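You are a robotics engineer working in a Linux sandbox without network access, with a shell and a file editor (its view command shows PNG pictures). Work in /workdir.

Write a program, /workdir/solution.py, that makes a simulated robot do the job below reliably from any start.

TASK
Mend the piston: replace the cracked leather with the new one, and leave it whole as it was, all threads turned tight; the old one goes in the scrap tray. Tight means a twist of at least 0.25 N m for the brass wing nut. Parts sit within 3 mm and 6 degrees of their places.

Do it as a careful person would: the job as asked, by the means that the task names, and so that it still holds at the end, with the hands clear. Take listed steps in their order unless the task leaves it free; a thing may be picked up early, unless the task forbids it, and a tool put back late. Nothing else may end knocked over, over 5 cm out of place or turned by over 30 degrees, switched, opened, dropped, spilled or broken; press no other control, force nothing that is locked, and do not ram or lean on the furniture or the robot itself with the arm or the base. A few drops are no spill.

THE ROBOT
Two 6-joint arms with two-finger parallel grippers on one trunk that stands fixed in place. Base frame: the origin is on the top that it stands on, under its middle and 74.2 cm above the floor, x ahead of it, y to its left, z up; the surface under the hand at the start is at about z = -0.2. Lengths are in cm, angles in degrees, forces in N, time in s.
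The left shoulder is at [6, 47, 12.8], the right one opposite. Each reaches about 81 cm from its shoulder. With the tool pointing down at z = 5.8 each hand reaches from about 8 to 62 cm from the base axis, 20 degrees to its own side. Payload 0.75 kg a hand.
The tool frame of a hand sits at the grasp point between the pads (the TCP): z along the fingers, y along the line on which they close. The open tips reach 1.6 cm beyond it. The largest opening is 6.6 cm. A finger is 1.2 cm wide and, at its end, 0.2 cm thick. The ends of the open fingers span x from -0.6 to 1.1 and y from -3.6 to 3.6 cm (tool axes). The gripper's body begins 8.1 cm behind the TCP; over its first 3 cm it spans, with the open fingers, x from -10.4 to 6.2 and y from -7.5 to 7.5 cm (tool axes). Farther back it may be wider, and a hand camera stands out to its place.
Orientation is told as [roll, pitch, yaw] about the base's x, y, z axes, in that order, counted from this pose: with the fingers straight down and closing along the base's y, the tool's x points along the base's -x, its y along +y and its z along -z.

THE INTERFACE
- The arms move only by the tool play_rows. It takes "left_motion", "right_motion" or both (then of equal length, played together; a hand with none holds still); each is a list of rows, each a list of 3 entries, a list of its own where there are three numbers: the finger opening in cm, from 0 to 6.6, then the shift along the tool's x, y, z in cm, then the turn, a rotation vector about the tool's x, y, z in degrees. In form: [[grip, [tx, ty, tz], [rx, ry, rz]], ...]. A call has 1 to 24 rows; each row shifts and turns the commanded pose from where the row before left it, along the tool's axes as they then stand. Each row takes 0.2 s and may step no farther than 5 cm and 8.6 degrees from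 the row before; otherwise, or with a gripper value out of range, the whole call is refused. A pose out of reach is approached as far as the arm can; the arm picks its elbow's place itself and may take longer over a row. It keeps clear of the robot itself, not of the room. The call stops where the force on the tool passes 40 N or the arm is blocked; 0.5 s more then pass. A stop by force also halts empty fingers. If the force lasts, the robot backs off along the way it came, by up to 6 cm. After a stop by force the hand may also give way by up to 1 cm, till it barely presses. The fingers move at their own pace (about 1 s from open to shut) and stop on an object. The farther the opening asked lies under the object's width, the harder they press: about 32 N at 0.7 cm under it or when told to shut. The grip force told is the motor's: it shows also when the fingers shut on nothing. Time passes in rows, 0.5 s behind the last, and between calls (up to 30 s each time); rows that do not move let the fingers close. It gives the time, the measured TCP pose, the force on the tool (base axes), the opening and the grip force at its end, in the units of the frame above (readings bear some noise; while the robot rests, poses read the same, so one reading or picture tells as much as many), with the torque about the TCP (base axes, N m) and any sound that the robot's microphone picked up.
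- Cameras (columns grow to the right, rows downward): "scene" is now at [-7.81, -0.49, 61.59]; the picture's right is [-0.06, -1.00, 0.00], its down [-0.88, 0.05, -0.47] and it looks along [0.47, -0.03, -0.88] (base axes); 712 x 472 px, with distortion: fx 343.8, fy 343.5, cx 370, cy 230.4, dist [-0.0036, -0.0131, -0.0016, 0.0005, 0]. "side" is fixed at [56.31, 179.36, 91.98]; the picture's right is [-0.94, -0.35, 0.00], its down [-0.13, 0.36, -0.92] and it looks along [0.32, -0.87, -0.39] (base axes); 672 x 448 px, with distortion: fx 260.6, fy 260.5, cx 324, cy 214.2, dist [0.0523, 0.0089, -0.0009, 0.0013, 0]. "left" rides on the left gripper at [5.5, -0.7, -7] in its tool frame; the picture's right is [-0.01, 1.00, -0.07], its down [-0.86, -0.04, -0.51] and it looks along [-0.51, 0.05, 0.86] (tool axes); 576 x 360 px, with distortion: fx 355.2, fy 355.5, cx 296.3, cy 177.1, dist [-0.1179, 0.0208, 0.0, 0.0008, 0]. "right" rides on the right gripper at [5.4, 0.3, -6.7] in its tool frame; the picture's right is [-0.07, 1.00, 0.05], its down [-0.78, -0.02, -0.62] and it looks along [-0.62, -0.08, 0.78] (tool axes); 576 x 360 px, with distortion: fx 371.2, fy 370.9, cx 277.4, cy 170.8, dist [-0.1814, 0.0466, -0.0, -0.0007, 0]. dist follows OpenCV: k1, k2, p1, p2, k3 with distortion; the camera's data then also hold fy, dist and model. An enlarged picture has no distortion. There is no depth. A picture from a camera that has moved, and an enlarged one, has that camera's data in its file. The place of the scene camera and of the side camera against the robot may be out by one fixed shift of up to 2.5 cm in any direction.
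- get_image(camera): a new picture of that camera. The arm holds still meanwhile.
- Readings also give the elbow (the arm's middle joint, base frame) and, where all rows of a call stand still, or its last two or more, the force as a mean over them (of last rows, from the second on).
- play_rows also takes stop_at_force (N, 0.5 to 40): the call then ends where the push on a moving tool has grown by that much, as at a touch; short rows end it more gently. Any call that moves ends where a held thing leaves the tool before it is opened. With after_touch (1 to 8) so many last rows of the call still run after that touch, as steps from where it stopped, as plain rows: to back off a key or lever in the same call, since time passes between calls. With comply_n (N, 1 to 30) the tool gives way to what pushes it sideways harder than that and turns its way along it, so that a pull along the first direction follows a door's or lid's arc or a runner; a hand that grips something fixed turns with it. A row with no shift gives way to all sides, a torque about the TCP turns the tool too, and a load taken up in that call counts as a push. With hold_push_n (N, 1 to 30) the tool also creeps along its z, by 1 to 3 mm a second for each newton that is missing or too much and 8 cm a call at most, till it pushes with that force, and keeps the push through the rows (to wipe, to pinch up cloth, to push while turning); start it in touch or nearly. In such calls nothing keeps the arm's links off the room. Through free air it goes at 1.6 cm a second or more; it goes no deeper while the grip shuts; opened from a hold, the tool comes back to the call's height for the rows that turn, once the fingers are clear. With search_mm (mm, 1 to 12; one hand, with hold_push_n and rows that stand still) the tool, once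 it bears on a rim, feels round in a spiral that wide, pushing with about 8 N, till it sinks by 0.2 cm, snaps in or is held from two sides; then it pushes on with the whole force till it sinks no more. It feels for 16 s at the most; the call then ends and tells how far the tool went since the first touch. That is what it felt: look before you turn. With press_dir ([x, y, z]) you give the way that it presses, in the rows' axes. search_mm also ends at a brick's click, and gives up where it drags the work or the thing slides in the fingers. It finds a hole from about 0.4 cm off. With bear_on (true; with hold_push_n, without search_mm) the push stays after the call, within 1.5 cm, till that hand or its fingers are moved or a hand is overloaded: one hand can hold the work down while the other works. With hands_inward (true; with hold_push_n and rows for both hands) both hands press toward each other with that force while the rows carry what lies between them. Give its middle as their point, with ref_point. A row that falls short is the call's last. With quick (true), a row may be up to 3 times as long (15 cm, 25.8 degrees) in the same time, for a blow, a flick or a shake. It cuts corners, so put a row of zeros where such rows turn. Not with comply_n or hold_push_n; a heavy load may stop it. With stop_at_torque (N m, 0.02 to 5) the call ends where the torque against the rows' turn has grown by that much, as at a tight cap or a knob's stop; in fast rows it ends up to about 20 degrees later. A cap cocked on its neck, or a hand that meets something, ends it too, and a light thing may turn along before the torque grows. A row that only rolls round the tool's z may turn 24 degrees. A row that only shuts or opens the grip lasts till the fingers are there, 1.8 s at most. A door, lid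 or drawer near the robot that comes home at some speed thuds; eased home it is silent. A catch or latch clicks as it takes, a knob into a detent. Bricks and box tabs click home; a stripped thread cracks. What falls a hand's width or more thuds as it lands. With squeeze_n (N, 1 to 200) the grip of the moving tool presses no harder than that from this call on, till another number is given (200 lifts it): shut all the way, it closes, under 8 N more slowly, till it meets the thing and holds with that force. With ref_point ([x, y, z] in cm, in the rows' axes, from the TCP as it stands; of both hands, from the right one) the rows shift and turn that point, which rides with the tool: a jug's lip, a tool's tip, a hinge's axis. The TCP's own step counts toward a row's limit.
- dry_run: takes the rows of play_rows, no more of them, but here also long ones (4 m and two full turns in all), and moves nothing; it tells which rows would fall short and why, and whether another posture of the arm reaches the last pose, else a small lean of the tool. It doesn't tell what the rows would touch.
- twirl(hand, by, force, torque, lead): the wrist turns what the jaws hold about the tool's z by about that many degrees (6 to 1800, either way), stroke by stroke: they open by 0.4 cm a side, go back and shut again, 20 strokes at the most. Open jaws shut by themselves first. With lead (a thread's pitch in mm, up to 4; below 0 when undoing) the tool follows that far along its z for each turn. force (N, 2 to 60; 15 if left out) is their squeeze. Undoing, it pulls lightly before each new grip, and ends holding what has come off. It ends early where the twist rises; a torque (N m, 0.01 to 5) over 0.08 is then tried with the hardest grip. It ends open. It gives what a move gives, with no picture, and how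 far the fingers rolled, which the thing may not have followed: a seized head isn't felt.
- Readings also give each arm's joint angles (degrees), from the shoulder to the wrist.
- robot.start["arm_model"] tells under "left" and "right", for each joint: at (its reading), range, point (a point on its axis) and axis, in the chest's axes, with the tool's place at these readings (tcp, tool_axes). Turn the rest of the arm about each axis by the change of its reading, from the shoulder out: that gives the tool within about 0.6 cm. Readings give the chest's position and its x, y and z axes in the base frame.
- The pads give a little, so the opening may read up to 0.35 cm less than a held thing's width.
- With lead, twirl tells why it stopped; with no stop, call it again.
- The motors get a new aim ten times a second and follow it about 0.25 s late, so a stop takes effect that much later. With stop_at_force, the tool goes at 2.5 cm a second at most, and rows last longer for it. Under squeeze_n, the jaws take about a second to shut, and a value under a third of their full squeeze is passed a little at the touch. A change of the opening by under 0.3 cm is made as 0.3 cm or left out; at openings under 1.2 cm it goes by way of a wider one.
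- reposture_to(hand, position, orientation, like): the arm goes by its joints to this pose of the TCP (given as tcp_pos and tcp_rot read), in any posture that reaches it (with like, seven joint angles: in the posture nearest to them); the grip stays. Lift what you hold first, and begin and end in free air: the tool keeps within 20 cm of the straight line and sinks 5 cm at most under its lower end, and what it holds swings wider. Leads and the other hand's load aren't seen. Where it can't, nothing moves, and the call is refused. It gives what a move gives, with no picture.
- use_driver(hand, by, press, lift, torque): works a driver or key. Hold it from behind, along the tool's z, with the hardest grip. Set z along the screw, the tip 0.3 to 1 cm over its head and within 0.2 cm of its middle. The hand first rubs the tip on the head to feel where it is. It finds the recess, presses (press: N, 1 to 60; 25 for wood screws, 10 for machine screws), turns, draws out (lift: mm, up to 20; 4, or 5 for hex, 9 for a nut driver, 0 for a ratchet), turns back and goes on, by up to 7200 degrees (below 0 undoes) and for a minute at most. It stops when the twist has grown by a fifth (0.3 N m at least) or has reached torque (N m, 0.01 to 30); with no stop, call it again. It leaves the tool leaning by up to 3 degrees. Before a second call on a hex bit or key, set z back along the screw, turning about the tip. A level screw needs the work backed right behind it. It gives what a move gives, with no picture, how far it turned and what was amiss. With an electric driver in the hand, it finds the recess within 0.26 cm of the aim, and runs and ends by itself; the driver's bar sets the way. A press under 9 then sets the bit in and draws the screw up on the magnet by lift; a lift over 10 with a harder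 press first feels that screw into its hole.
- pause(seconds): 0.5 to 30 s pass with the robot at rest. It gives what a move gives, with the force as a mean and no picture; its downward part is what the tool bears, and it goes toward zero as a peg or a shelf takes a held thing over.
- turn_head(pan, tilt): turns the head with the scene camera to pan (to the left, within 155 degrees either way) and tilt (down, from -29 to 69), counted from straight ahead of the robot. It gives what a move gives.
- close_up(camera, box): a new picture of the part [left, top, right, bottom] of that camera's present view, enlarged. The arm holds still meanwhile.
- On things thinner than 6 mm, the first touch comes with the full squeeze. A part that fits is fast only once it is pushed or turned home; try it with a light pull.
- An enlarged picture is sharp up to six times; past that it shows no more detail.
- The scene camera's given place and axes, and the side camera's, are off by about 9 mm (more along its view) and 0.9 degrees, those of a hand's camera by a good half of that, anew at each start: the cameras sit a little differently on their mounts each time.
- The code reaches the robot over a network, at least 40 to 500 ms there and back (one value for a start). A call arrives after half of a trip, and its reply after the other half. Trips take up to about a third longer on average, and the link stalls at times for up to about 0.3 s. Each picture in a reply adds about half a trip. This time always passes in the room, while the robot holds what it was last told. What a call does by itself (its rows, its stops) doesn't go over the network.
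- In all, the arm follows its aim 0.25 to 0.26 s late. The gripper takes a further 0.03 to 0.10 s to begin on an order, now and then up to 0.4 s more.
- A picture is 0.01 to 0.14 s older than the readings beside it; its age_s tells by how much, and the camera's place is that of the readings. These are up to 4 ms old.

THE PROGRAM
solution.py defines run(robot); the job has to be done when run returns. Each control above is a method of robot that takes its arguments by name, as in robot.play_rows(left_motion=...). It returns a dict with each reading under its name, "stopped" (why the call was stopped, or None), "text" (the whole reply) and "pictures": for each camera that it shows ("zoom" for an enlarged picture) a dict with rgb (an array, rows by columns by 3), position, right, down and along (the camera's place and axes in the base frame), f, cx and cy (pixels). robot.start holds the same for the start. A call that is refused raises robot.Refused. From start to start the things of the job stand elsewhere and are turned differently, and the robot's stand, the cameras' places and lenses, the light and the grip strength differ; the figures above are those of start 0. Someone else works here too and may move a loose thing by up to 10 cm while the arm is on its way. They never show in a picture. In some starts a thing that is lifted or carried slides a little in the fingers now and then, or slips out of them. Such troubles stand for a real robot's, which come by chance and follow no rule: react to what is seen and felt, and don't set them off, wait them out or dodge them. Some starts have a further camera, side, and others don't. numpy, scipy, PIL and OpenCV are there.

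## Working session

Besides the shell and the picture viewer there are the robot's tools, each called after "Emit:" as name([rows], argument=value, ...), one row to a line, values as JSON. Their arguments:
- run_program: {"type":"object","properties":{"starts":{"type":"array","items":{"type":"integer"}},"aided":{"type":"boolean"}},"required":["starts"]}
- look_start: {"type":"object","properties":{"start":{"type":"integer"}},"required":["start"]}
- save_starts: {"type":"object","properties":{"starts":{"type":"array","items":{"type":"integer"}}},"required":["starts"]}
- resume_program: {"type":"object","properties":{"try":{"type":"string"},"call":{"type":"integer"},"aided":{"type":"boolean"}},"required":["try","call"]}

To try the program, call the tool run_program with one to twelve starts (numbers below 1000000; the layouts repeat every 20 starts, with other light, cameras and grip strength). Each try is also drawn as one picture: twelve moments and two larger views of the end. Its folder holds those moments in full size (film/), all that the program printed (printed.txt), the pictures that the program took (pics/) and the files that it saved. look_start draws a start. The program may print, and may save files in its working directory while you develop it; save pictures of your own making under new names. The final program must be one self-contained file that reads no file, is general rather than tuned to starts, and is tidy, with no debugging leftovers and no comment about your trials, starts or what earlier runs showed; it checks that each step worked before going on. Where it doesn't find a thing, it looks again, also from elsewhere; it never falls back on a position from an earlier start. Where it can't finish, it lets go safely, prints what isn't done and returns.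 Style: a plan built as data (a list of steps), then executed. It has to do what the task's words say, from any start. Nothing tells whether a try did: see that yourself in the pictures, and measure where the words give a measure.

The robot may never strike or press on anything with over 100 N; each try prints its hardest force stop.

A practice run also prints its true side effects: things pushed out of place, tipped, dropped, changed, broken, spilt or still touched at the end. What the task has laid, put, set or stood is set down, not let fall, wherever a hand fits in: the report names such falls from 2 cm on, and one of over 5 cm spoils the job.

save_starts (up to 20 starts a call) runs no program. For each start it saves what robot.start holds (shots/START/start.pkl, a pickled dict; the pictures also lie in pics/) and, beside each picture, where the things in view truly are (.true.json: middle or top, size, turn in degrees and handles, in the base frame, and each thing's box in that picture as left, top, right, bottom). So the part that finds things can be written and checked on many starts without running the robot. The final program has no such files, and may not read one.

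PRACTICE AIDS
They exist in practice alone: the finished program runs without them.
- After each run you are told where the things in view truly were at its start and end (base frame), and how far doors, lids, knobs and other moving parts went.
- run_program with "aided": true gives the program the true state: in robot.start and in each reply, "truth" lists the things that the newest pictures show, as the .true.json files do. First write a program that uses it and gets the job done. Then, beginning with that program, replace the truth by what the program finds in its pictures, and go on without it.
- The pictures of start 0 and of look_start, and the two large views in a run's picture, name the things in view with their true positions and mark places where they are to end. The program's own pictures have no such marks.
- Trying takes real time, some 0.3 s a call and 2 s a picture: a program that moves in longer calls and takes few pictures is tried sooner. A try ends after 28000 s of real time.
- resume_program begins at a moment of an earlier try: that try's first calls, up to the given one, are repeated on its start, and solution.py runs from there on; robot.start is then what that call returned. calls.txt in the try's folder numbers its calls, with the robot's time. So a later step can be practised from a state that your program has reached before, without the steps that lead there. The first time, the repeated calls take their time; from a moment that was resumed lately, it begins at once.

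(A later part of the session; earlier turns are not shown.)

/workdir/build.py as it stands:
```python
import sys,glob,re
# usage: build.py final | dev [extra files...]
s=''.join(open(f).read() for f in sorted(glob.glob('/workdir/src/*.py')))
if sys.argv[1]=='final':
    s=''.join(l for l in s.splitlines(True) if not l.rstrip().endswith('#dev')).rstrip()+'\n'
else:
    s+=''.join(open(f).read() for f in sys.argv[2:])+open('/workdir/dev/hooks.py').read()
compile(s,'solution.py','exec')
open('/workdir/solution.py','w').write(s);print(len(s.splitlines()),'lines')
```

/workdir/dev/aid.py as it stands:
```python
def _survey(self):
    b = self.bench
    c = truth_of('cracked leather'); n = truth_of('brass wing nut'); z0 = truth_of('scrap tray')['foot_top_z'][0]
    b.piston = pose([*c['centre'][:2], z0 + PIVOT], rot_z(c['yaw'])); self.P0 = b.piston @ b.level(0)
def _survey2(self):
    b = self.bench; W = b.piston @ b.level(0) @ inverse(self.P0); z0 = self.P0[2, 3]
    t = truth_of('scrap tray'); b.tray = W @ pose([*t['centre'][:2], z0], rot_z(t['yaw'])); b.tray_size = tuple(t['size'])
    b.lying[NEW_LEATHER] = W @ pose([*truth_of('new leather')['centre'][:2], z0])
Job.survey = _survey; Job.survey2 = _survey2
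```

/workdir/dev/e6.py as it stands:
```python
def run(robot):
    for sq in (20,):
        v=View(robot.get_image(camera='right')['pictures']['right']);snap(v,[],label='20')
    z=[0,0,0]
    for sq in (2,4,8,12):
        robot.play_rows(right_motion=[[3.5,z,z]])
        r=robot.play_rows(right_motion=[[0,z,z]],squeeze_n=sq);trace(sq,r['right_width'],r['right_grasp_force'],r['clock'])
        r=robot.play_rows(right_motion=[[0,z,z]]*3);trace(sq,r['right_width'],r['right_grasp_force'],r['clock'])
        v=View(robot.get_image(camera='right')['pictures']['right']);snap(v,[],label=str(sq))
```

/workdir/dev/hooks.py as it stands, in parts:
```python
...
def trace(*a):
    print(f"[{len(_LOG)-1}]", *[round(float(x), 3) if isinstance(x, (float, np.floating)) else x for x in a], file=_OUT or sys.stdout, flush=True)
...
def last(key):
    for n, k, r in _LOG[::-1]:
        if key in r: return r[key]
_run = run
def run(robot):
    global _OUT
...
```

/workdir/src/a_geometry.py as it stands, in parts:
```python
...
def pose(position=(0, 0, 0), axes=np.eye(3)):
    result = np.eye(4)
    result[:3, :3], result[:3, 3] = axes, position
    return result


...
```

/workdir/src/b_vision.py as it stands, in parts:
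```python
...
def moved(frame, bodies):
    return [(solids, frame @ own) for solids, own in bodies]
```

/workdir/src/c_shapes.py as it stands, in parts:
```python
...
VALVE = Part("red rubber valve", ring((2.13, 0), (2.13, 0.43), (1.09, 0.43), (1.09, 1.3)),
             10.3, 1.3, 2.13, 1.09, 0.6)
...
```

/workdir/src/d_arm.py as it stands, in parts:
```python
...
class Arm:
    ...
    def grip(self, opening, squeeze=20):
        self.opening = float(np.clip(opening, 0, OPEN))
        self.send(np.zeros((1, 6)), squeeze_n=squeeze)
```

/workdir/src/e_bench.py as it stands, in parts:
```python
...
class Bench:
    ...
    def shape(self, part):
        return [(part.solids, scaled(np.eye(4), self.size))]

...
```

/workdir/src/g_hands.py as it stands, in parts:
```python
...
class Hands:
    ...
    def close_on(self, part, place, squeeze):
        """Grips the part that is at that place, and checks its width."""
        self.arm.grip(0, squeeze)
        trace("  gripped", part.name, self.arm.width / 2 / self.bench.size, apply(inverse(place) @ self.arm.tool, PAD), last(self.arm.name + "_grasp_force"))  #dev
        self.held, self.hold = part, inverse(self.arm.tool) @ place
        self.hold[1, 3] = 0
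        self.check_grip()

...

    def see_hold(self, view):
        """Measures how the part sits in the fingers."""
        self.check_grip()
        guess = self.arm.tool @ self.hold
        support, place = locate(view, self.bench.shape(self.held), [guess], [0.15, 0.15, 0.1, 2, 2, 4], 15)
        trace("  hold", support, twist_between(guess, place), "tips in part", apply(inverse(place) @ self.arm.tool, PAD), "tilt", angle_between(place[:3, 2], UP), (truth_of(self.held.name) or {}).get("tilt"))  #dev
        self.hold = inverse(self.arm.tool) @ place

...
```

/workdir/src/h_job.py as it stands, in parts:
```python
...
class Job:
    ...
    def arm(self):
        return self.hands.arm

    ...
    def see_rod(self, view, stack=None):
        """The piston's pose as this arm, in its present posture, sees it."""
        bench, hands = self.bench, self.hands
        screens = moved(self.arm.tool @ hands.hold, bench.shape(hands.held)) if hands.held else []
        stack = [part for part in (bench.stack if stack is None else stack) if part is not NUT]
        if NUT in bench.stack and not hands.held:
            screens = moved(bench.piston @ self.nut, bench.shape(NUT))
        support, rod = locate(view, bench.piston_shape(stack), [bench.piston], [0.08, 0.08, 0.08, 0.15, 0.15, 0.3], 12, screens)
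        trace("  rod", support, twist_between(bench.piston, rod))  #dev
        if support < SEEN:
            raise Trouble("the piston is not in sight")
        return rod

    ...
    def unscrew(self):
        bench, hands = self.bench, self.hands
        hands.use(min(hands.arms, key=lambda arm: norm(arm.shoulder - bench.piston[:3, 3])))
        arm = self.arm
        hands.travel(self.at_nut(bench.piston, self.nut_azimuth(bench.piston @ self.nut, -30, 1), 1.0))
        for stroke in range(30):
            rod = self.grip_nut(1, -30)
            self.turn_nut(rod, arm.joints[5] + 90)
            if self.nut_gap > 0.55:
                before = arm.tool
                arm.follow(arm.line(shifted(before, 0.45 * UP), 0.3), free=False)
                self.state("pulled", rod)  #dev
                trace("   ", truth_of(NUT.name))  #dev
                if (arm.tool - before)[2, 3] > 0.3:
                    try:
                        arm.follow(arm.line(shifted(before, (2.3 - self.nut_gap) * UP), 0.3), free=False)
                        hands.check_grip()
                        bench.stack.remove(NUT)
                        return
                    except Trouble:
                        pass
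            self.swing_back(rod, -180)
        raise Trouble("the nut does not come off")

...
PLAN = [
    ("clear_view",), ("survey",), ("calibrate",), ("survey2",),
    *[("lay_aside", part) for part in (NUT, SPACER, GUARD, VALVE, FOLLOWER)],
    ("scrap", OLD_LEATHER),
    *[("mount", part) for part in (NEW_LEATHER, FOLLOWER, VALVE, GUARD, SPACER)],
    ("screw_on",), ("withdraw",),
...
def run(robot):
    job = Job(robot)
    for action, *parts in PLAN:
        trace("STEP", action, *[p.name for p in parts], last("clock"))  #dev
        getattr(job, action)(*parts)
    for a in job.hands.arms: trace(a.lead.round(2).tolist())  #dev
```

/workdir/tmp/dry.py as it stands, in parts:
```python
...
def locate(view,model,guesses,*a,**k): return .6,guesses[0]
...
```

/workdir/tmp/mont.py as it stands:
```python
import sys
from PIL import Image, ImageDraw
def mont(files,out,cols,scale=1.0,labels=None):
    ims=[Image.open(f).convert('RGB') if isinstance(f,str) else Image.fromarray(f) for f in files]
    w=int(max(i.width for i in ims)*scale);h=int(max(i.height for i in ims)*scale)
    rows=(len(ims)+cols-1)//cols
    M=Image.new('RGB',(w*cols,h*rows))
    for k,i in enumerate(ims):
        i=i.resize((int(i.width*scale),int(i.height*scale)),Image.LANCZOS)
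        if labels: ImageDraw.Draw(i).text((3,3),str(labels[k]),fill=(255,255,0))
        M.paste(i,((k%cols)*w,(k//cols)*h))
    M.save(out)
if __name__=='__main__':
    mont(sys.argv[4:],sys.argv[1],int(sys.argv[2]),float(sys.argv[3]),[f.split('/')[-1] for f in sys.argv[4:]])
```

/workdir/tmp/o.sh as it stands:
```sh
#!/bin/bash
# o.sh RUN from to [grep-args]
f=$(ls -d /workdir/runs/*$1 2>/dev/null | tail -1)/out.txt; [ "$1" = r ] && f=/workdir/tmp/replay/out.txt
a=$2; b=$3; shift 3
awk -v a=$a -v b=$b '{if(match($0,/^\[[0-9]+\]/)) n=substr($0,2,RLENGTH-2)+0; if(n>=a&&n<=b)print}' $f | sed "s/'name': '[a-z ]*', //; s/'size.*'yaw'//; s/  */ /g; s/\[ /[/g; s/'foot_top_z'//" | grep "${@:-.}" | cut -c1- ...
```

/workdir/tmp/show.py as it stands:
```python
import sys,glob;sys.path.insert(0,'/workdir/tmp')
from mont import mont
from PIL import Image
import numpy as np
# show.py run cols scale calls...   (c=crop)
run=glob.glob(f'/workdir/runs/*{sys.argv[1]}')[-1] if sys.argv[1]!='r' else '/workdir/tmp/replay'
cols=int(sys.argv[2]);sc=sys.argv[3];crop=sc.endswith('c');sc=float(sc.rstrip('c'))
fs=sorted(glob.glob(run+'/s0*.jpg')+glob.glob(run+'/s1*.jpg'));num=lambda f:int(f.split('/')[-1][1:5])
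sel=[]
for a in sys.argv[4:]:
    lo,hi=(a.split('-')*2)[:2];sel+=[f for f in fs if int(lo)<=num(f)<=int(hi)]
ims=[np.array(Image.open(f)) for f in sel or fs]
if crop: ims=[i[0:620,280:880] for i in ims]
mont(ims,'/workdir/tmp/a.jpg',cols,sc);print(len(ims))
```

View /workdir/tmp/a.jpg

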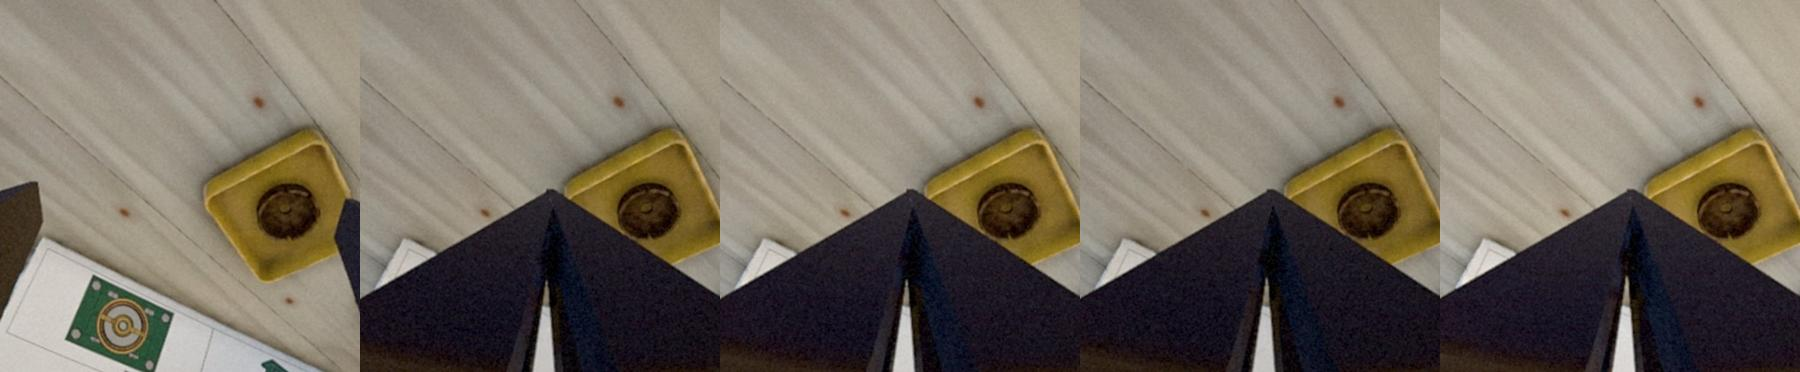

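```bash
cd /workdir && sed -i 's/right/left/g' dev/e6.py && python build.py dev dev/e6.py
```

```text
1325 lines
```

Emit:
resume_program(try="009_start13", call=223, aided=true)

```text
start 13: the program ran to its end; ended at 426 s after 17 calls; force stops 0; side effects: pp valve is still touched; picture: runs/011_start13/film.png
truly, at the start (base frame, cm): new leather middle [23.3, 0.2, 0.5], turned -141.0 degrees; brass follower middle [18.8, 8.3, 8.9], turned -85.0 degrees; red rubber valve middle [18.8, 8.3, 10.8], turned -85.0 degrees; steel valve guard middle [18.8, 8.3, 12.2], turned -85.0 degrees; white spacer middle [18.8, 8.3, 13.5], turned -85.0 degrees; brass wing nut middle [18.8, 8.3, 15.3], turned -85.0 degrees; cracked leather middle [18.8, 8.3, 8.1], turned -85.0 degrees; scrap tray top [22.8, -12.8, 0.1], turned -95.0 degrees; scrap tray middle [22.8, -12.8, 1.1], turned -95.0 degrees; piston leaflet middle [47.0, -0.1, 13.5], turned -72.0 degrees
truly, at the end (base frame, cm): new leather middle [18.8, 8.3, 8.1], turned -144.0 degrees; brass follower middle [18.8, 8.2, 8.9], turned -80.0 degrees; red rubber valve middle [5.3, 23.8, 0.3], turned -102.0 degrees; steel valve guard middle [21.8, 25.4, 0.4], turned -67.0 degrees; white spacer middle [5.0, 11.7, 0.2], turned -88.0 degrees; brass wing nut middle [12.7, 20.8, 0.9], turned 67.0 degrees; cracked leather middle [22.8, -12.6, 0.9], turned -87.0 degrees; scrap tray top [22.8, -12.8, 0.1], turned -95.0 degrees; scrap tray middle [22.8, -12.8, 1.1], turned -95.0 degrees; piston leaflet middle [47.0, -0.1, 13.5], turned -72.0 degrees
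```

```bash
cd /workdir && cat runs/011_start13/out.txt; python tmp/show.py 011_start13 5 0.6c 0-30
```

```text
[3] 2 1.89 2.1 411.6
[4] 2 1.86 2.5 412.8
[7] 4 1.84 3.0 415.8
[8] 4 1.84 2.7 417.0
[11] 8 1.68 4.9 420.6
[12] 8 1.68 5.1 421.8
[15] 12 1.47 10.2 425.0
[16] 12 1.45 9.5 426.2
[17] END calls 18 pics 5 clock 426.2 cpu 0.173
5
```

View /workdir/tmp/a.jpg

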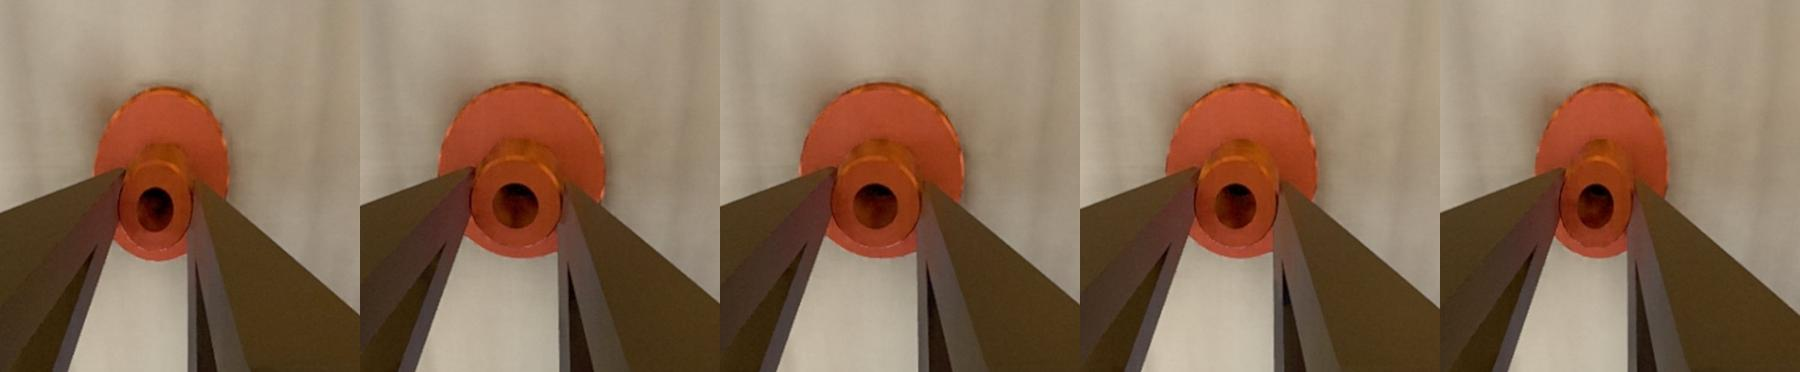

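```bash
cd /workdir && python - <<'E'
s=open('src/g_hands.py').read()
s=s.replace("        self.arm.grip(0, squeeze)\n","        self.arm.grip(2 * part.grip_radius * self.bench.size - 0.25 if part is VALVE and part not in self.bench.stack else 0, squeeze)\n")
s=s.replace("""        support, place = locate(view, self.bench.shape(self.held), [guess]""","""        support, place = locate(view, self.held_shape(), [guess]""")
s=s.replace("""    def see_hold(self, view):""","""    def held_shape(self):
        \"\"\"The held part's shape; rubber is squashed to the width between the fingers.\"\"\"
        squash = min(self.arm.width / (2 * VALVE.grip_radius * self.bench.size) + 0.03, 1) if self.held is VALVE else 1
        axes = self.hold[:3, :3]
        return moved(pose(axes=axes.T @ np.diag([1, squash, 1]) @ axes), self.bench.shape(self.held))

    def see_hold(self, view):""")
open('src/g_hands.py','w').write(s)
s=open('src/h_job.py').read()
s=s.replace("if (arm.tool - before)[2, 3] > 0.3:","if (arm.tool - before)[2, 3] > 0.15:")
s=s.replace("bench.shape(hands.held))","hands.held_shape())")
s=s.replace("""    for action, *parts in PLAN:
        trace("STEP", action, *[p.name for p in parts], last("clock"))  #dev
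""","""    for action, *parts in PLAN:
        if step_hook(job, action, parts): continue  #dev
""")
open('src/h_job.py','w').write(s)
s=open('dev/hooks.py').read()
s=s.replace("_run = run\n",'''import io, base64
_K = [0]
def _named():
    return {n: o for n, o in globals().items() if isinstance(o, Part) or n in ('HEAD_POST', 'ARM_BASE', 'Arm', 'Bench', 'Hands', 'Prism', 'Lathe', 'Survey', 'Scene', 'Thread', 'Job', 'Eyes')}
def step_hook(job, action, parts):
    _K[0] += 1; N = {**_named(), 'robot': job.robot, 'job': job}; back = {id(o): n for n, o in N.items()}
    R = globals().get('_RESUME')
    if R and _K[0] < R[0]: return True
    if R and _K[0] == R[0]:
        class U(pickle.Unpickler):
            def persistent_load(s, n): return N[n]
        job.__dict__.update(U(io.BytesIO(base64.b64decode(R[1]))).load())
    class P(pickle.Pickler):
        def persistent_id(s, o): return back.get(id(o))
    trace("STEP", _K[0], getattr(action, '__name__', action), *[p.name for p in parts], last("clock"))
    P(open(f'{_DIR}/state_{_K[0]}.pkl', 'wb')).dump(job.__dict__)
_run = run
''')
open('dev/hooks.py','w').write(s)
open('tmp/resume.py','w').write('''# resume.py RUN STEP : writes dev/resume.py
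import sys,glob,base64
run=glob.glob(f'/workdir/runs/*{sys.argv[1]}')[-1]
open('/workdir/dev/resume.py','w').write(f"_RESUME=({sys.argv[2]},{base64.b64encode(open(f'{run}/state_{sys.argv[2]}.pkl','rb').read())!r})\\n")
print([l for l in open(run+'/out.txt') if f'STEP {sys.argv[2]} ' in l])
''')
E
python build.py dev dev/aid.py && python tmp/dry.py 13 2>&1 | tail -5 | cut -c1-300
```

```text
1347 lines
13 [419] END calls 420 pics 76 clock 926.4 cpu 5.91 ['left 0 0.0 0.009', 'left 0 0.0 7.738', 'left 12 0.0 17.172', 'left 0 -30.0 5.822', 'left 0 0.0 7.738', 'left 0 0.0 0.178'] []
```

Emit:
run_program(starts=[13,0,2,4], aided=true)

```text
start 13: the program ran to its end; ended at 729 s after 406 calls; force stops 0; side effects: none; picture: runs/012_start13/film.png
truly, at the start (base frame, cm): new leather middle [23.3, 0.2, 0.5], turned -141.0 degrees; brass follower middle [18.8, 8.3, 8.9], turned -85.0 degrees; red rubber valve middle [18.8, 8.3, 10.8], turned -85.0 degrees; steel valve guard middle [18.8, 8.3, 12.2], turned -85.0 degrees; white spacer middle [18.8, 8.3, 13.5], turned -85.0 degrees; brass wing nut middle [18.8, 8.3, 15.3], turned -85.0 degrees; cracked leather middle [18.8, 8.3, 8.1], turned -85.0 degrees; scrap tray top [22.8, -12.8, 0.1], turned -95.0 degrees; scrap tray middle [22.8, -12.8, 1.1], turned -95.0 degrees; piston leaflet middle [47.0, -0.1, 13.5], turned -72.0 degrees
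truly, at the end (base frame, cm): new leather middle [18.8, 8.3, 8.1], turned -143.0 degrees; brass follower middle [18.9, 8.3, 8.9], turned -129.0 degrees; red rubber valve middle [18.8, 8.3, 10.8], turned -78.0 degrees; steel valve guard middle [18.8, 8.3, 12.2], turned -84.0 degrees; white spacer middle [18.8, 8.3, 13.5], turned -84.0 degrees; brass wing nut middle [18.8, 8.3, 15.3], turned 90.0 degrees; cracked leather middle [23.3, -13.0, 0.9], turned -87.0 degrees; scrap tray top [22.8, -12.8, 0.1], turned -95.0 degrees; scrap tray middle [22.8, -12.8, 1.1], turned -95.0 degrees; piston leaflet middle [47.0, -0.1, 13.5], turned -72.0 degrees

start 0: the program ran to its end; ended at 446 s after 237 calls; force stops 1, the hardest at 46 N; side effects: pp valve is still touched; picture: runs/012_start0/film.png
truly, at the start (base frame, cm): new leather middle [24.7, 15.8, 0.6], turned -55.0 degrees; brass follower middle [16.9, 4.7, 8.9], turned -94.0 degrees; red rubber valve middle [16.9, 4.7, 10.7], turned -94.0 degrees; steel valve guard middle [16.9, 4.7, 12.1], turned -94.0 degrees; white spacer middle [16.9, 4.7, 13.3], turned -94.0 degrees; brass wing nut middle [16.9, 4.7, 15.1], turned -94.0 degrees; cracked leather middle [16.9, 4.7, 8.1], turned -94.0 degrees; scrap tray top [17.1, -16.3, 0.3], turned -96.0 degrees; piston leaflet middle [40.8, -3.9, 13.5], turned -89.0 degrees; scrap tray middle [17.1, -16.3, 1.3], turned -96.0 degrees
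truly, at the end (base frame, cm): new leather middle [17.0, 4.7, 8.1], turned -70.0 degrees; brass follower middle [17.0, 4.7, 8.9], turned -93.0 degrees; red rubber valve middle [16.8, 5.2, 15.9], turned -95.0 degrees; steel valve guard middle [9.4, 23.7, 0.5], turned -100.0 degrees; white spacer middle [15.5, 17.6, 0.4], turned -76.0 degrees; brass wing nut middle [6.3, 13.1, 1.1], turned 68.0 degrees; cracked leather middle [17.2, -16.0, 1.0], turned -117.0 degrees; scrap tray top [17.1, -16.3, 0.3], turned -96.0 degrees; piston leaflet middle [40.8, -3.9, 13.5], turned -89.0 degrees; scrap tray middle [17.1, -16.3, 1.3], turned -96.0 degrees
ost recent call last):
  File "solution.py", line 1343, in run
    try: _run(Recorder(robot))
         ~~~~^^^^^^^^^^^^^^^^^
  File "solution.py", line 1274, in run
    getattr(job, action)(*parts)
    ~~~~~~~~~~~~~~~~~~~~^^^^^^^^
  File "solution.py", line 1255, in mount
    self.put_on_rod(part)
    ~~~~~~~~~~~~~~~^^^^^^
  File "solution.py", line 1124, in put_on_rod
    arm.follow(arm.line(shifted(seated, -0.4 * UP), 0.5), free=False)
    ~~~~~~~~~~^^^^^^^^^^^^^^^^^^^^^^^^^^^^^^^^^^^^^^^^^^^^^^^^^^^^^^^
  File "solution.py", line 667, in follow
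    self.send(twists, quick=quick, **options)
    ~~~~~~~~~^^^^^^^^^^^^^^^^^^^^^^^^^^^^^^^^
  File "solution.py", line 655, in send
    raise Halted(reply["stopped"])
<run_path>.Halted: stopped in row 8 (left hand): the force on the tool passed its limit at 46 N (the readings are from after the stop); the commanded pose is now the measured one

start 2: the program ran to its end; ended at 359 s after 159 calls; force stops 0; side effects: none; picture: runs/012_start2/film.png
truly, at the start (base frame, cm): new leather middle [23.1, 16.7, 0.1], turned 23.0 degrees; brass follower middle [28.2, 5.5, 7.9], turned -95.0 degrees; red rubber valve middle [28.2, 5.5, 9.6], turned -95.0 degrees; steel valve guard middle [28.2, 5.5, 10.9], turned -95.0 degrees; white spacer middle [28.2, 5.5, 12.0], turned -95.0 degrees; brass wing nut middle [28.2, 5.5, 13.7], turned -95.0 degrees; cracked leather middle [28.2, 5.5, 7.1], turned -95.0 degrees; scrap tray top [27.2, -14.9, -0.2], turned -99.0 degrees; scrap tray middle [27.2, -14.9, 0.8], turned -99.0 degrees; piston leaflet middle [48.0, 12.9, 11.8], turned -97.0 degrees
truly, at the end (base frame, cm): new leather middle [23.1, 16.7, 0.1], turned 23.0 degrees; brass follower middle [6.3, 11.7, 0.9], turned -124.0 degrees; red rubber valve middle [25.8, 25.4, 0.0], turned -81.0 degrees; steel valve guard middle [13.7, 18.0, 0.0], turned -109.0 degrees; white spacer middle [31.8, 19.7, -0.1], turned -80.0 degrees; brass wing nut middle [15.4, 8.8, 0.5], turned 82.0 degrees; cracked leather middle [6.3, 11.7, 0.1], turned -124.0 degrees; scrap tray top [27.2, -14.9, -0.2], turned -99.0 degrees; piston leaflet middle [48.0, 12.9, 11.8], turned -97.0 degrees; scrap tray middle [27.2, -14.9, 0.8], turned -99.0 degrees
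 1343, in run
    try: _run(Recorder(robot))
         ~~~~^^^^^^^^^^^^^^^^^
  File "solution.py", line 1274, in run
    getattr(job, action)(*parts)
    ~~~~~~~~~~~~~~~~~~~~^^^^^^^^
  File "solution.py", line 1250, in scrap
    self.take_off_rod(part, self.over_place(part, floor))
    ~~~~~~~~~~~~~~~~~^^^^^^^^^^^^^^^^^^^^^^^^^^^^^^^^^^^^
  File "solution.py", line 1048, in take_off_rod
    self.reach_for(part, rod @ bench.level(part.seat), axes)
    ~~~~~~~~~~~~~~^^^^^^^^^^^^^^^^^^^^^^^^^^^^^^^^^^^^^^^^^^
  File "solution.py", line 1040, in reach_for
    self.hands.close_on(part, place, 20)
    ~~~~~~~~~~~~~~~~~~~^^^^^^^^^^^^^^^^^
  File "solution.py", line 851, in close_on
    self.check_grip()
    ~~~~~~~~~~~~~~~^^
  File "solution.py", line 855, in check_grip
    raise Trouble(f"the {self.held.name} is not in the fingers")
<run_path>.Trouble: the cracked leather is not in the fingers

start 4: the program ran to its end; ended at 324 s after 168 calls; force stops 0; side effects: pp leather is still touched; picture: runs/012_start4/film.png
truly, at the start (base frame, cm): new leather middle [33.3, 20.5, 0.3], turned 4.0 degrees; brass follower middle [28.3, 2.9, 8.8], turned -96.0 degrees; red rubber valve middle [28.3, 2.9, 10.7], turned -96.0 degrees; steel valve guard middle [28.3, 2.9, 12.1], turned -96.0 degrees; white spacer middle [28.3, 2.9, 13.3], turned -96.0 degrees; brass wing nut middle [28.3, 2.9, 15.2], turned -96.0 degrees; cracked leather middle [28.3, 2.9, 8.0], turned -96.0 degrees; scrap tray top [26.6, -16.7, -0.1], turned -96.0 degrees; piston leaflet middle [46.4, -0.9, 11.9], turned -100.0 degrees; scrap tray middle [26.6, -16.7, 0.9], turned -96.0 degrees
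truly, at the end (base frame, cm): new leather middle [28.4, 3.1, 17.1], turned -14.0 degrees; brass follower middle [26.1, 28.6, 0.8], turned -79.0 degrees; red rubber valve middle [6.7, 11.8, 0.2], turned -123.0 degrees; steel valve guard middle [17.1, 21.1, 0.2], turned -104.0 degrees; white spacer middle [24.7, 16.5, 0.1], turned -92.0 degrees; brass wing nut middle [17.2, 10.6, 0.8], turned 84.0 degrees; cracked leather middle [27.0, -16.3, 0.8], turned -123.0 degrees; scrap tray top [26.6, -16.6, -0.1], turned -96.0 degrees; piston leaflet middle [46.4, -0.9, 11.9], turned -100.0 degrees; scrap tray middle [26.6, -16.6, 0.9], turned -96.0 degrees
Traceback (most recent call last):
  File "solution.py", line 1343, in run
    try: _run(Recorder(robot))
         ~~~~^^^^^^^^^^^^^^^^^
  File "solution.py", line 1274, in run
    getattr(job, action)(*parts)
    ~~~~~~~~~~~~~~~~~~~~^^^^^^^^
  File "solution.py", line 1255, in mount
    self.put_on_rod(part)
    ~~~~~~~~~~~~~~~^^^^^^
  File "solution.py", line 1122, in put_on_rod
    rod = self.thread_on(part, azimuth)
  File "solution.py", line 1100, in thread_on
    rod = self.see_rod(view)
  File "solution.py", line 970, in see_rod
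    raise Trouble("the piston is not in sight")
<run_path>.Trouble: the piston is not in sight
```

```bash
cd /workdir && tmp/o.sh 012_start13 200 420 -vE "settle|travel| rod 0|grasp" | cut -c1-150 | sed -n '1,200p' | awk '/STEP 13/{f=1} f' | grep -v "gripped brass"
```

```text
[233] STEP 13 mount red rubber valve 405.7
[235] lying red rubber valve 0.735 [0.02 -0.01 0. 0.04 0.37 0.01] -0.047
[238] gripped red rubber valve 0.932 [0.02 0.05 0.59] 1.9
[241] hold 0.586 [0.1 0.03 -0.16 0.22 0.34 0.58] tips in part [-0.08 -0.02 0.75] tilt 0.702 1
[244] enter [-0.05 -0.04 15.88] w 1.91 F [0.6, -1.1, 7.6] T 0.03 spin 3 t 426.5
[244] short 0.244
[245] seated [0. -0.08 10.88] w 2.12 F [1.0, -3.4, 1.3] T 0.02 spin 3 t 429.9
[245] seat short -0.168
[249] STEP 14 mount steel valve guard 434.1
[251] lying steel valve guard 0.799 [0.01 -0.01 0.03 0.01 -0.04 -0. ] -0.055
[253] gripped steel valve guard 2.077 [-0. 0.04 0.58] 17.5
[256] hold 0.71 [0.01 0.01 -0.06 -0.12 1.21 0. ] tips in part [-0.02 -0.01 0.64] tilt 1.516 0
[258] enter [0.04 -0.02 15.55] w 4.21 F [-0.1, 0.9, -0.8] T 0.0 spin 2 t 452.0
[258] short 0.015
[259] seated [0.08 -0. 12.06] w 4.21 F [-0.3, -3.8, 10.2] T -0.01 spin 3 t 454.9
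[259] seat short -0.176
[263] STEP 15 mount white spacer 458.5
[265] lying white spacer 0.802 [0.01 0.01 0.05 0. -0.02 -0. ] -0.064
[268] gripped white spacer 1.1 [-0.05 -0.02 0.36] 17.9
[271] hold 0.682 [0.01 0.01 -0.13 -0.36 1.55 0. ] tips in part [-0.07 -0.02 0.49] tilt 1.512 0
[274] enter [-0.04 -0.03 15.42] w 2.23 F [0.4, -2.5, 1.0] T 0.0 spin 2 t 479.2
[274] short 0.039
[275] seated [-0.02 -0.04 13.47] w 2.23 F [-0.9, -2.1, 12.4] T -0.04 spin 2 t 481.4
[275] seat short -0.013
[279] STEP 16 screw_on 485.3
[281] lying brass wing nut 0.662 [0.01 0.12 0.02 0.17 0.25 -0.05] 0.062
[288] hold 0.643 [-0. 0. -0.1 0.04 0.77 0.44] tips in part [-0.01 -0. 0.33] tilt 0.701 0
[293] enter [0.07 -0.11 15.43] w 1.93 F [1.6, -5.0, 8.1] T 0.04 spin -88 t 511.7
[294] enter [0.07 -0.11 15.42] w 1.93 F [0.0, -2.7, 11.5] T -0.01 spin -88 t 513.8
[294] gap 1.006 {'centre': [18.8, 8.3, 16.4], : 40.0, 'tilt': 0, : [15.1, 17.6]}
[296] turned [0.05 0.06 15.35] w 1.93 F [-1.8, 0.6, 1.0] T 0.04 spin 93 t 520.2
[299] nut 0.553 0.786 -54.565 [[15.0, 17.6], -140.0, 0]
[301] turned [-0.01 0.04 15.1 ] w 1.91 F [-0.3, -1.9, 0.5] T 0.06 spin 90 t 529.6
[304] nut 0.558 0.711 127.926 [[14.9, 17.5], 43.0, 0]
[306] turned [-0. 0.08 15.05] w 1.91 F [1.1, -4.4, 5.0] T 0.09 spin 89 t 539.0
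[309] nut 0.545 0.63 -51.595 [[14.9, 17.4], -137.0, 0]
[311] turned [-0. 0.09 14.9 ] w 1.91 F [0.0, -0.9, 2.0] T 0.03 spin 89 t 548.8
[314] nut 0.569 0.567 128.117 [[14.8, 17.3], 43.0, 0]
[316] turned [-0.01 0.08 14.87] w 1.91 F [0.6, -3.3, 4.8] T 0.09 spin 89 t 558.5
[319] nut 0.556 0.571 -51.693 [[14.7, 17.3], -137.0, 0]
[322] turned [-0.05 0.19 14.84] w 1.89 F [-1.2, 0.7, -0.6] T 0.06 spin 90 t 568.9
[325] nut 0.553 0.456 127.473 [[14.6, 17.2], 43.0, 0]
[328] turned [-0.02 0.12 14.81] w 1.91 F [-2.5, 1.5, 4.3] T 0.06 spin 89 t 579.3
[331] nut 0.572 0.383 -52.221 [[14.5, 17.1], -137.0, 0]
[333] turned [0.01 0.06 14.67] w 1.91 F [-1.6, 0.1, -0.6] T 0.05 spin 89 t 588.7
[336] nut 0.559 0.301 128.227 [[14.5, 17.0], 43.0, 0]
[339] turned [-0.03 0.2 14.58] w 1.89 F [0.5, -2.6, 4.9] T 0.06 spin 90 t 599.3
[342] nut 0.566 0.25 -52.441 [[14.4, 16.9], -137.0, 0]
[345] turned [-0.05 0.21 14.56] w 1.89 F [-1.8, 1.7, 0.0] T 0.04 spin 90 t 609.7
[348] nut 0.55 0.187 127.37 [[14.3, 16.9], 43.0, 0]
[353] turned [-0.02 0.2 14.46] w 1.89 F [-1.7, 1.3, 1.0] T 0.11 spin 90 t 633.6
[356] nut 0.546 0.149 -52.574 [[14.2, 16.8], -137.0, 0]
[361] turned [-0.06 0.13 14.51] w 1.89 F [-3.4, 4.6, 0.9] T 0.08 spin 90 t 657.0
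[364] nut 0.501 -0.006 127.718 [[14.2, 16.7], 43.0, 0]
[368] turned [-0.03 0.09 14.28] w 1.91 F [-2.1, 6.1, -1.9] T 0.04 spin 90 t 677.9
[371] nut 0.56 -0.054 -51.954 [[14.1, 16.6], -137.0, 0]
[376] STOPPED play_rows stopped in row 20 (left hand): the torque grew by the amount asked; the commanded pose is now the measured one
[377] tight 33.697 -0.21 [0.04, -0.05, -0.17] 1.91 {'centre': [18.8, 8.3, 15.3], : 99.0, 'tilt': 0, : [14.0, 16.6]}
[379] tight 33.607 0.31 [-0.03, -0.05, 0.19] 1.91 {'centre': [18.8, 8.3, 15.3], : 99.0, 'tilt': 0, : [14.0, 16.6]}
[381] tight 35.464 0.31 [-0.03, -0.04, 0.3] 1.91 {'centre': [18.8, 8.3, 15.3], : 97.0, 'tilt': 0, : [14.0, 16.6]}
[383] tight 37.232 0.32 [-0.05, 0.0, 0.3] 1.91 {'centre': [18.8, 8.3, 15.3], : 96.0, 'tilt': 0, : [14.0, 16.6]}
[385] tight 39.255 0.39 [-0.05, -0.05, 0.31] 1.91 {'centre': [18.8, 8.3, 15.3], : 95.0, 'tilt': 0, : [14.0, 16.6]}
[387] tight 41.211 0.38 [-0.06, -0.07, 0.38] 1.91 {'centre': [18.8, 8.3, 15.3], : 93.0, 'tilt': 0, : [14.0, 16.6]}
[389] tight 42.971 0.43 [-0.12, -0.14, 0.41] 1.91 {'centre': [18.8, 8.3, 15.3], : 92.0, 'tilt': 0, : [14.0, 16.6]}
[391] tight 45.126 0.44 [-0.11, -0.13, 0.35] 1.93 {'centre': [18.8, 8.3, 15.3], : 92.0, 'tilt': 0, : [14.0, 16.6]}
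[393] tight 47.319 0.39 [-0.07, -0.12, 0.28] 1.96 {'centre': [18.8, 8.3, 15.3], : 92.0, 'tilt': 0, : [14.0, 16.6]}
[395] tight 49.123 0.36 [-0.1, -0.09, 0.3] 1.98 {'centre': [18.8, 8.3, 15.3], : 91.0, 'tilt': 0, : [14.0, 16.6]}
[397] tight 51.6 0.36 [-0.09, -0.1, 0.27] 2.0 {'centre': [18.8, 8.3, 15.3], : 91.0, 'tilt': 0, : [14.0, 16.6]}
[399] tight 53.148 0.33 [0.07, 0.11, 0.29] 2.0 {'centre': [18.8, 8.3, 15.3], : 91.0, 'tilt': 0, : [14.0, 16.6]}
[401] tight 55.009 0.41 [-0.07, 0.07, 0.37] 2.0 {'centre': [18.8, 8.3, 15.3], : 91.0, 'tilt': 0, : [14.0, 16.6]}
[403] tight 56.324 0.54 [-0.1, 0.26, 0.49] 2.02 {'centre': [18.8, 8.3, 15.3], : 90.0, 'tilt': 0, : [14.0, 16.6]}
[405] nut 0.605 0.029 -4.676 [[14.0, 16.6], 90.0, 0]
[405] STEP 17 withdraw 723.3
[406] [[0.03, -0.09, 0.23, -0.04], [0.68, -1.9, 0.47, 0.78], [-0.47, 0.17, 0.47, 0.18], [-0.05, -0.02, 0.18, 0.03], [-0.26, 0.13, 0.25, 0.03], [0.25, 
[406] [[-0.02, -0.01, 0.17, 0.01], [0.1, -1.37, 0.36, 0.6], [-0.34, 0.01, 0.49, -0.06], [0.01, 0.01, 0.15, 0.0], [-0.03, -0.03, 0.2, -0.02], [-0.03, 0
[406] END calls 407 pics 75 clock 728.8 cpu 30.178
```

```bash
cd /workdir && tmp/o.sh 012_start2 135 420 -E "^\[" ; python tmp/show.py 012_start2 3 0.5 138-160
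```

```text
[135] rod 0.516 [0.02 -0.13 -0.03 0.35 -0.13 0.13]
[136] settle 0 [0.15 0.13 -0.08 0.13 0.07 0.16]
[137] gripped brass follower 1.827 [0.03 -0.02 1.22] 19.2
[138] lifted [-0.06 -0.04 17.62] w 3.34 F [-1.9, 1.7, -4.3] T 0.02 spin 2 t 318.9
[138] travel [6.52 11.63 6.15] 4 0.668 0.468
[140] hold 0.61 [-0.03 -0.03 -0.14 -1.6 1.22 0. ] tips in part [0.01 0. 1.36] tilt 2.084 1
[141] down [7.06 12.88 1.59] w 3.34 F [-0.9, 4.8, 17.8] T 0.02 spin 1 t 326.7
[145] lying brass follower 0.658 [-0.05 -0.06 0.26 0.22 -0.29 -0.04] 0.377
[145] STEP 10 scrap cracked leather 331.8
[145] grasp right 12 0.0 26.98
[145] travel [19.8 31.15 25.79] 1 1.821 1.621
[146] travel [28.55 5.27 17.03] 1 2.779 2.0
[148] rod 0.364 [0.05 -0.03 0. -0.38 -0.17 -0.18]
[153] settle 4 [0.36 0.33 -0.72 0.03 0.19 -0.08]
[158] settle 4 [-0.08 -0.19 -0.97 -0.02 0.08 0.07]
[159] gripped cracked leather 0.47 [0.15 0.07 0.31] 20.2
[159] Traceback (most recent call last):
[159] END calls 160 pics 39 clock 359.1 cpu 14.448
3
```

View /workdir/tmp/a.jpg

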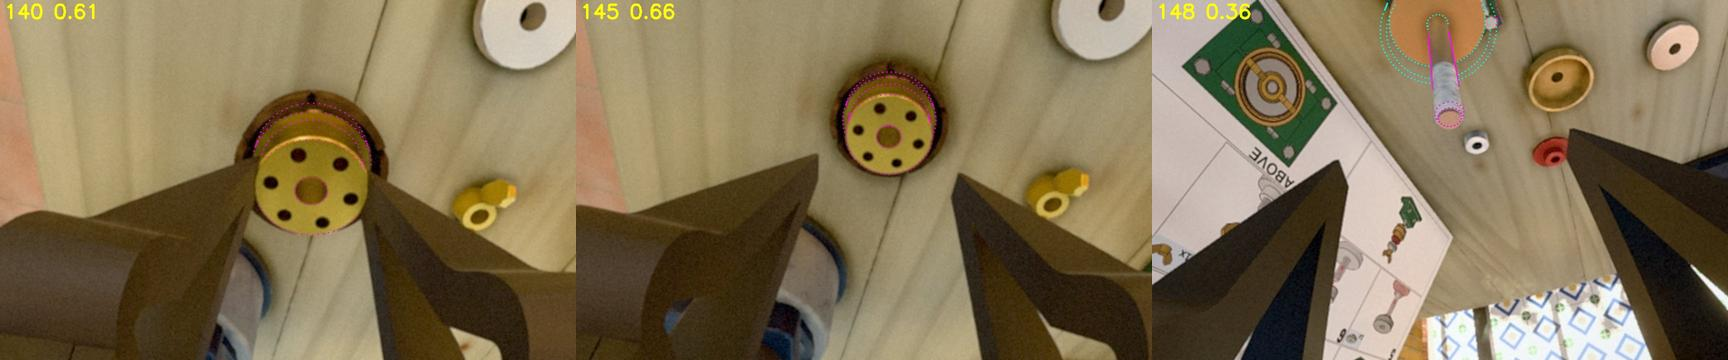

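```bash
cd /workdir && cat > tmp/tr.py <<'E'
# tr.py RUN from to names...
import sys,glob,pickle
L=pickle.load(open(glob.glob(f'/workdir/runs/*{sys.argv[1]}')[-1]+'/log.pkl','rb'))
for i in range(int(sys.argv[2]),min(int(sys.argv[3])+1,len(L))):
    r=L[i][2];print(i,L[i][0][:4],*[(o['centre'],o['yaw'],o['tilt']) for n in sys.argv[4:] for o in r.get('truth') or [] if n in o['name'] and 'centre' in o],[r.get(h+'_force') for h in('left','right') if h+'_motion' in L[i][1]])
E
python tmp/tr.py 012_start2 134 145 follower cracked; tmp/o.sh 012_start0 226 420 -E "^\[" ; python tmp/tr.py 012_start0 233 240 "rubber valve"; tmp/o.sh 012_start4 160 420 -E "^\[" ; python - <<'E'
import sys;sys.path.insert(0,'/workdir/tmp')
from mont import mont
from PIL import Image
import glob,numpy as np
fs=sorted(glob.glob('/workdir/runs/012_start2/s0135*'))+sorted(glob.glob('/workdir/runs/012_start0/s0*'))[-2:]+sorted(glob.glob('/workdir/runs/012_start4/s0*'))[-2:]
mont([np.array(Image.open(f))[:,200:950] for f in fs],'/workdir/tmp/a.jpg',3,.8)
E
```

```text
134 play ([28.2, 5.5, 7.9], -95.0, 0) ([28.2, 5.5, 7.1], -95.0, 0) [[-4.0, 7.0, -2.5]]
135 get_ ([28.2, 5.5, 7.9], -95.0, 0) ([28.2, 5.5, 7.1], -95.0, 0) []
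136 play ([28.2, 5.5, 7.9], -95.0, 0) ([28.2, 5.5, 7.1], -95.0, 0) [[0.6, -0.7, 2.1]]
137 play ([28.2, 5.5, 7.9], -95.0, 0) ([28.2, 5.5, 7.1], -95.0, 0) [[0.6, -1.4, 7.8]]
138 play ([28.2, 5.6, 15.6], -96.0, 1) ([28.2, 5.6, 14.8], -96.0, 1) [[-1.9, 1.7, -4.3]]
139 play ([6.3, 11.9, 4.5], -124.0, 1) ([6.3, 11.9, 3.7], -124.0, 1) [[-0.7, -0.7, 1.5]]
140 get_ ([6.3, 11.9, 4.5], -124.0, 1) ([6.3, 11.9, 3.7], -124.0, 1) []
141 play ([6.3, 11.7, 0.8], -124.0, 0) ([6.3, 11.7, 0.1], -124.0, 0) [[-0.9, 4.8, 17.8]]
142 play ([6.3, 11.7, 0.9], -124.0, 0) ([6.3, 11.7, 0.1], -124.0, 0) [[-0.6, -3.2, 4.1]]
143 play ([6.3, 11.7, 0.9], -124.0, 0) ([6.3, 11.7, 0.1], -124.0, 0) [[-0.4, 0.3, -0.3]]
144 play ([6.3, 11.7, 0.9], -124.0, 0) ([6.3, 11.7, 0.1], -124.0, 0) [[-0.1, 0.3, -3.2]]
145 get_ ([6.3, 11.7, 0.9], -124.0, 0) ([6.3, 11.7, 0.1], -124.0, 0) []
[229] settle 4 [0.36 0.93 0.11 -0.19 0.08 -0.15]
[230] gripped red rubber valve 0.978 [-0.12 0.02 0.54] 1.5
[231] travel [17.51 4.61 18.03] 4 0.8 0.6
[233] hold 0.552 [0.15 0.07 -0.27 -0.03 -0.17 -1.15] tips in part [-0.25 -0.12 0.81] tilt 0.145 1
[233] rod 0.622 [-0.05 -0.03 0.07 -0.13 -0.32 0.16]
[235] settle 1 [-0.82 -0.39 0.44 0.22 -0.78 0.06]
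[236] enter [-0.32 -0.2 15.9 ] w 1.96 F [-0.9, 0.3, -0.1] T -0.02 spin -3 t 443.2
[236] short 0.178
[237] STOPPED play_rows stopped in row 8 (left hand): the force on the tool passed its limit at 46 N (the readings are from after the stop); the commanded pose is now the
[237] NOTE play_rows {'stops so far': '1, the hardest at 46 N'}
[237] Traceback (most recent call last):
[237] END calls 238 pics 51 clock 445.4 cpu 19.002
233 get_ ([16.8, 4.8, 16.7], -95.0, 1) []
234 play ([16.9, 5.0, 16.4], -95.0, 1) [[1.7, -8.0, 1.4]]
235 play ([16.8, 4.9, 16.7], -95.0, 1) [[1.1, -4.3, -0.3]]
236 play ([16.8, 5.1, 15.9], -95.0, 4) [[-0.9, 0.3, -0.1]]
237 play ([16.8, 5.1, 15.9], -95.0, 6) [[-1.5, 5.0, -2.8]]
[161] lying new leather 0.765 [0.04 0.23 0.09 0.01 0.09 -0.01] 0.093
[163] settle 1 [-0.18 -0.49 -0.37 0.2 -0.07 0.05]
[164] settle 0 [-0.21 -0.02 -0.58 0.1 0.44 0.01]
[165] gripped new leather 2.733 [0. -0.02 0.49] 17.9
[166] travel [28.45 2.17 17.88] 4 0.809 0.727
[168] hold 0.658 [0.02 0.01 -0.11 -0.19 -0.26 -0.01] tips in part [-0. -0.02 0.6 ] tilt 0.112 0
[168] rod 0.269 [0.23 0.31 -0. -0.18 -0.05 0.2 ]
[168] Traceback (most recent call last):
[168] END calls 169 pics 43 clock 323.5 cpu 15.06
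```

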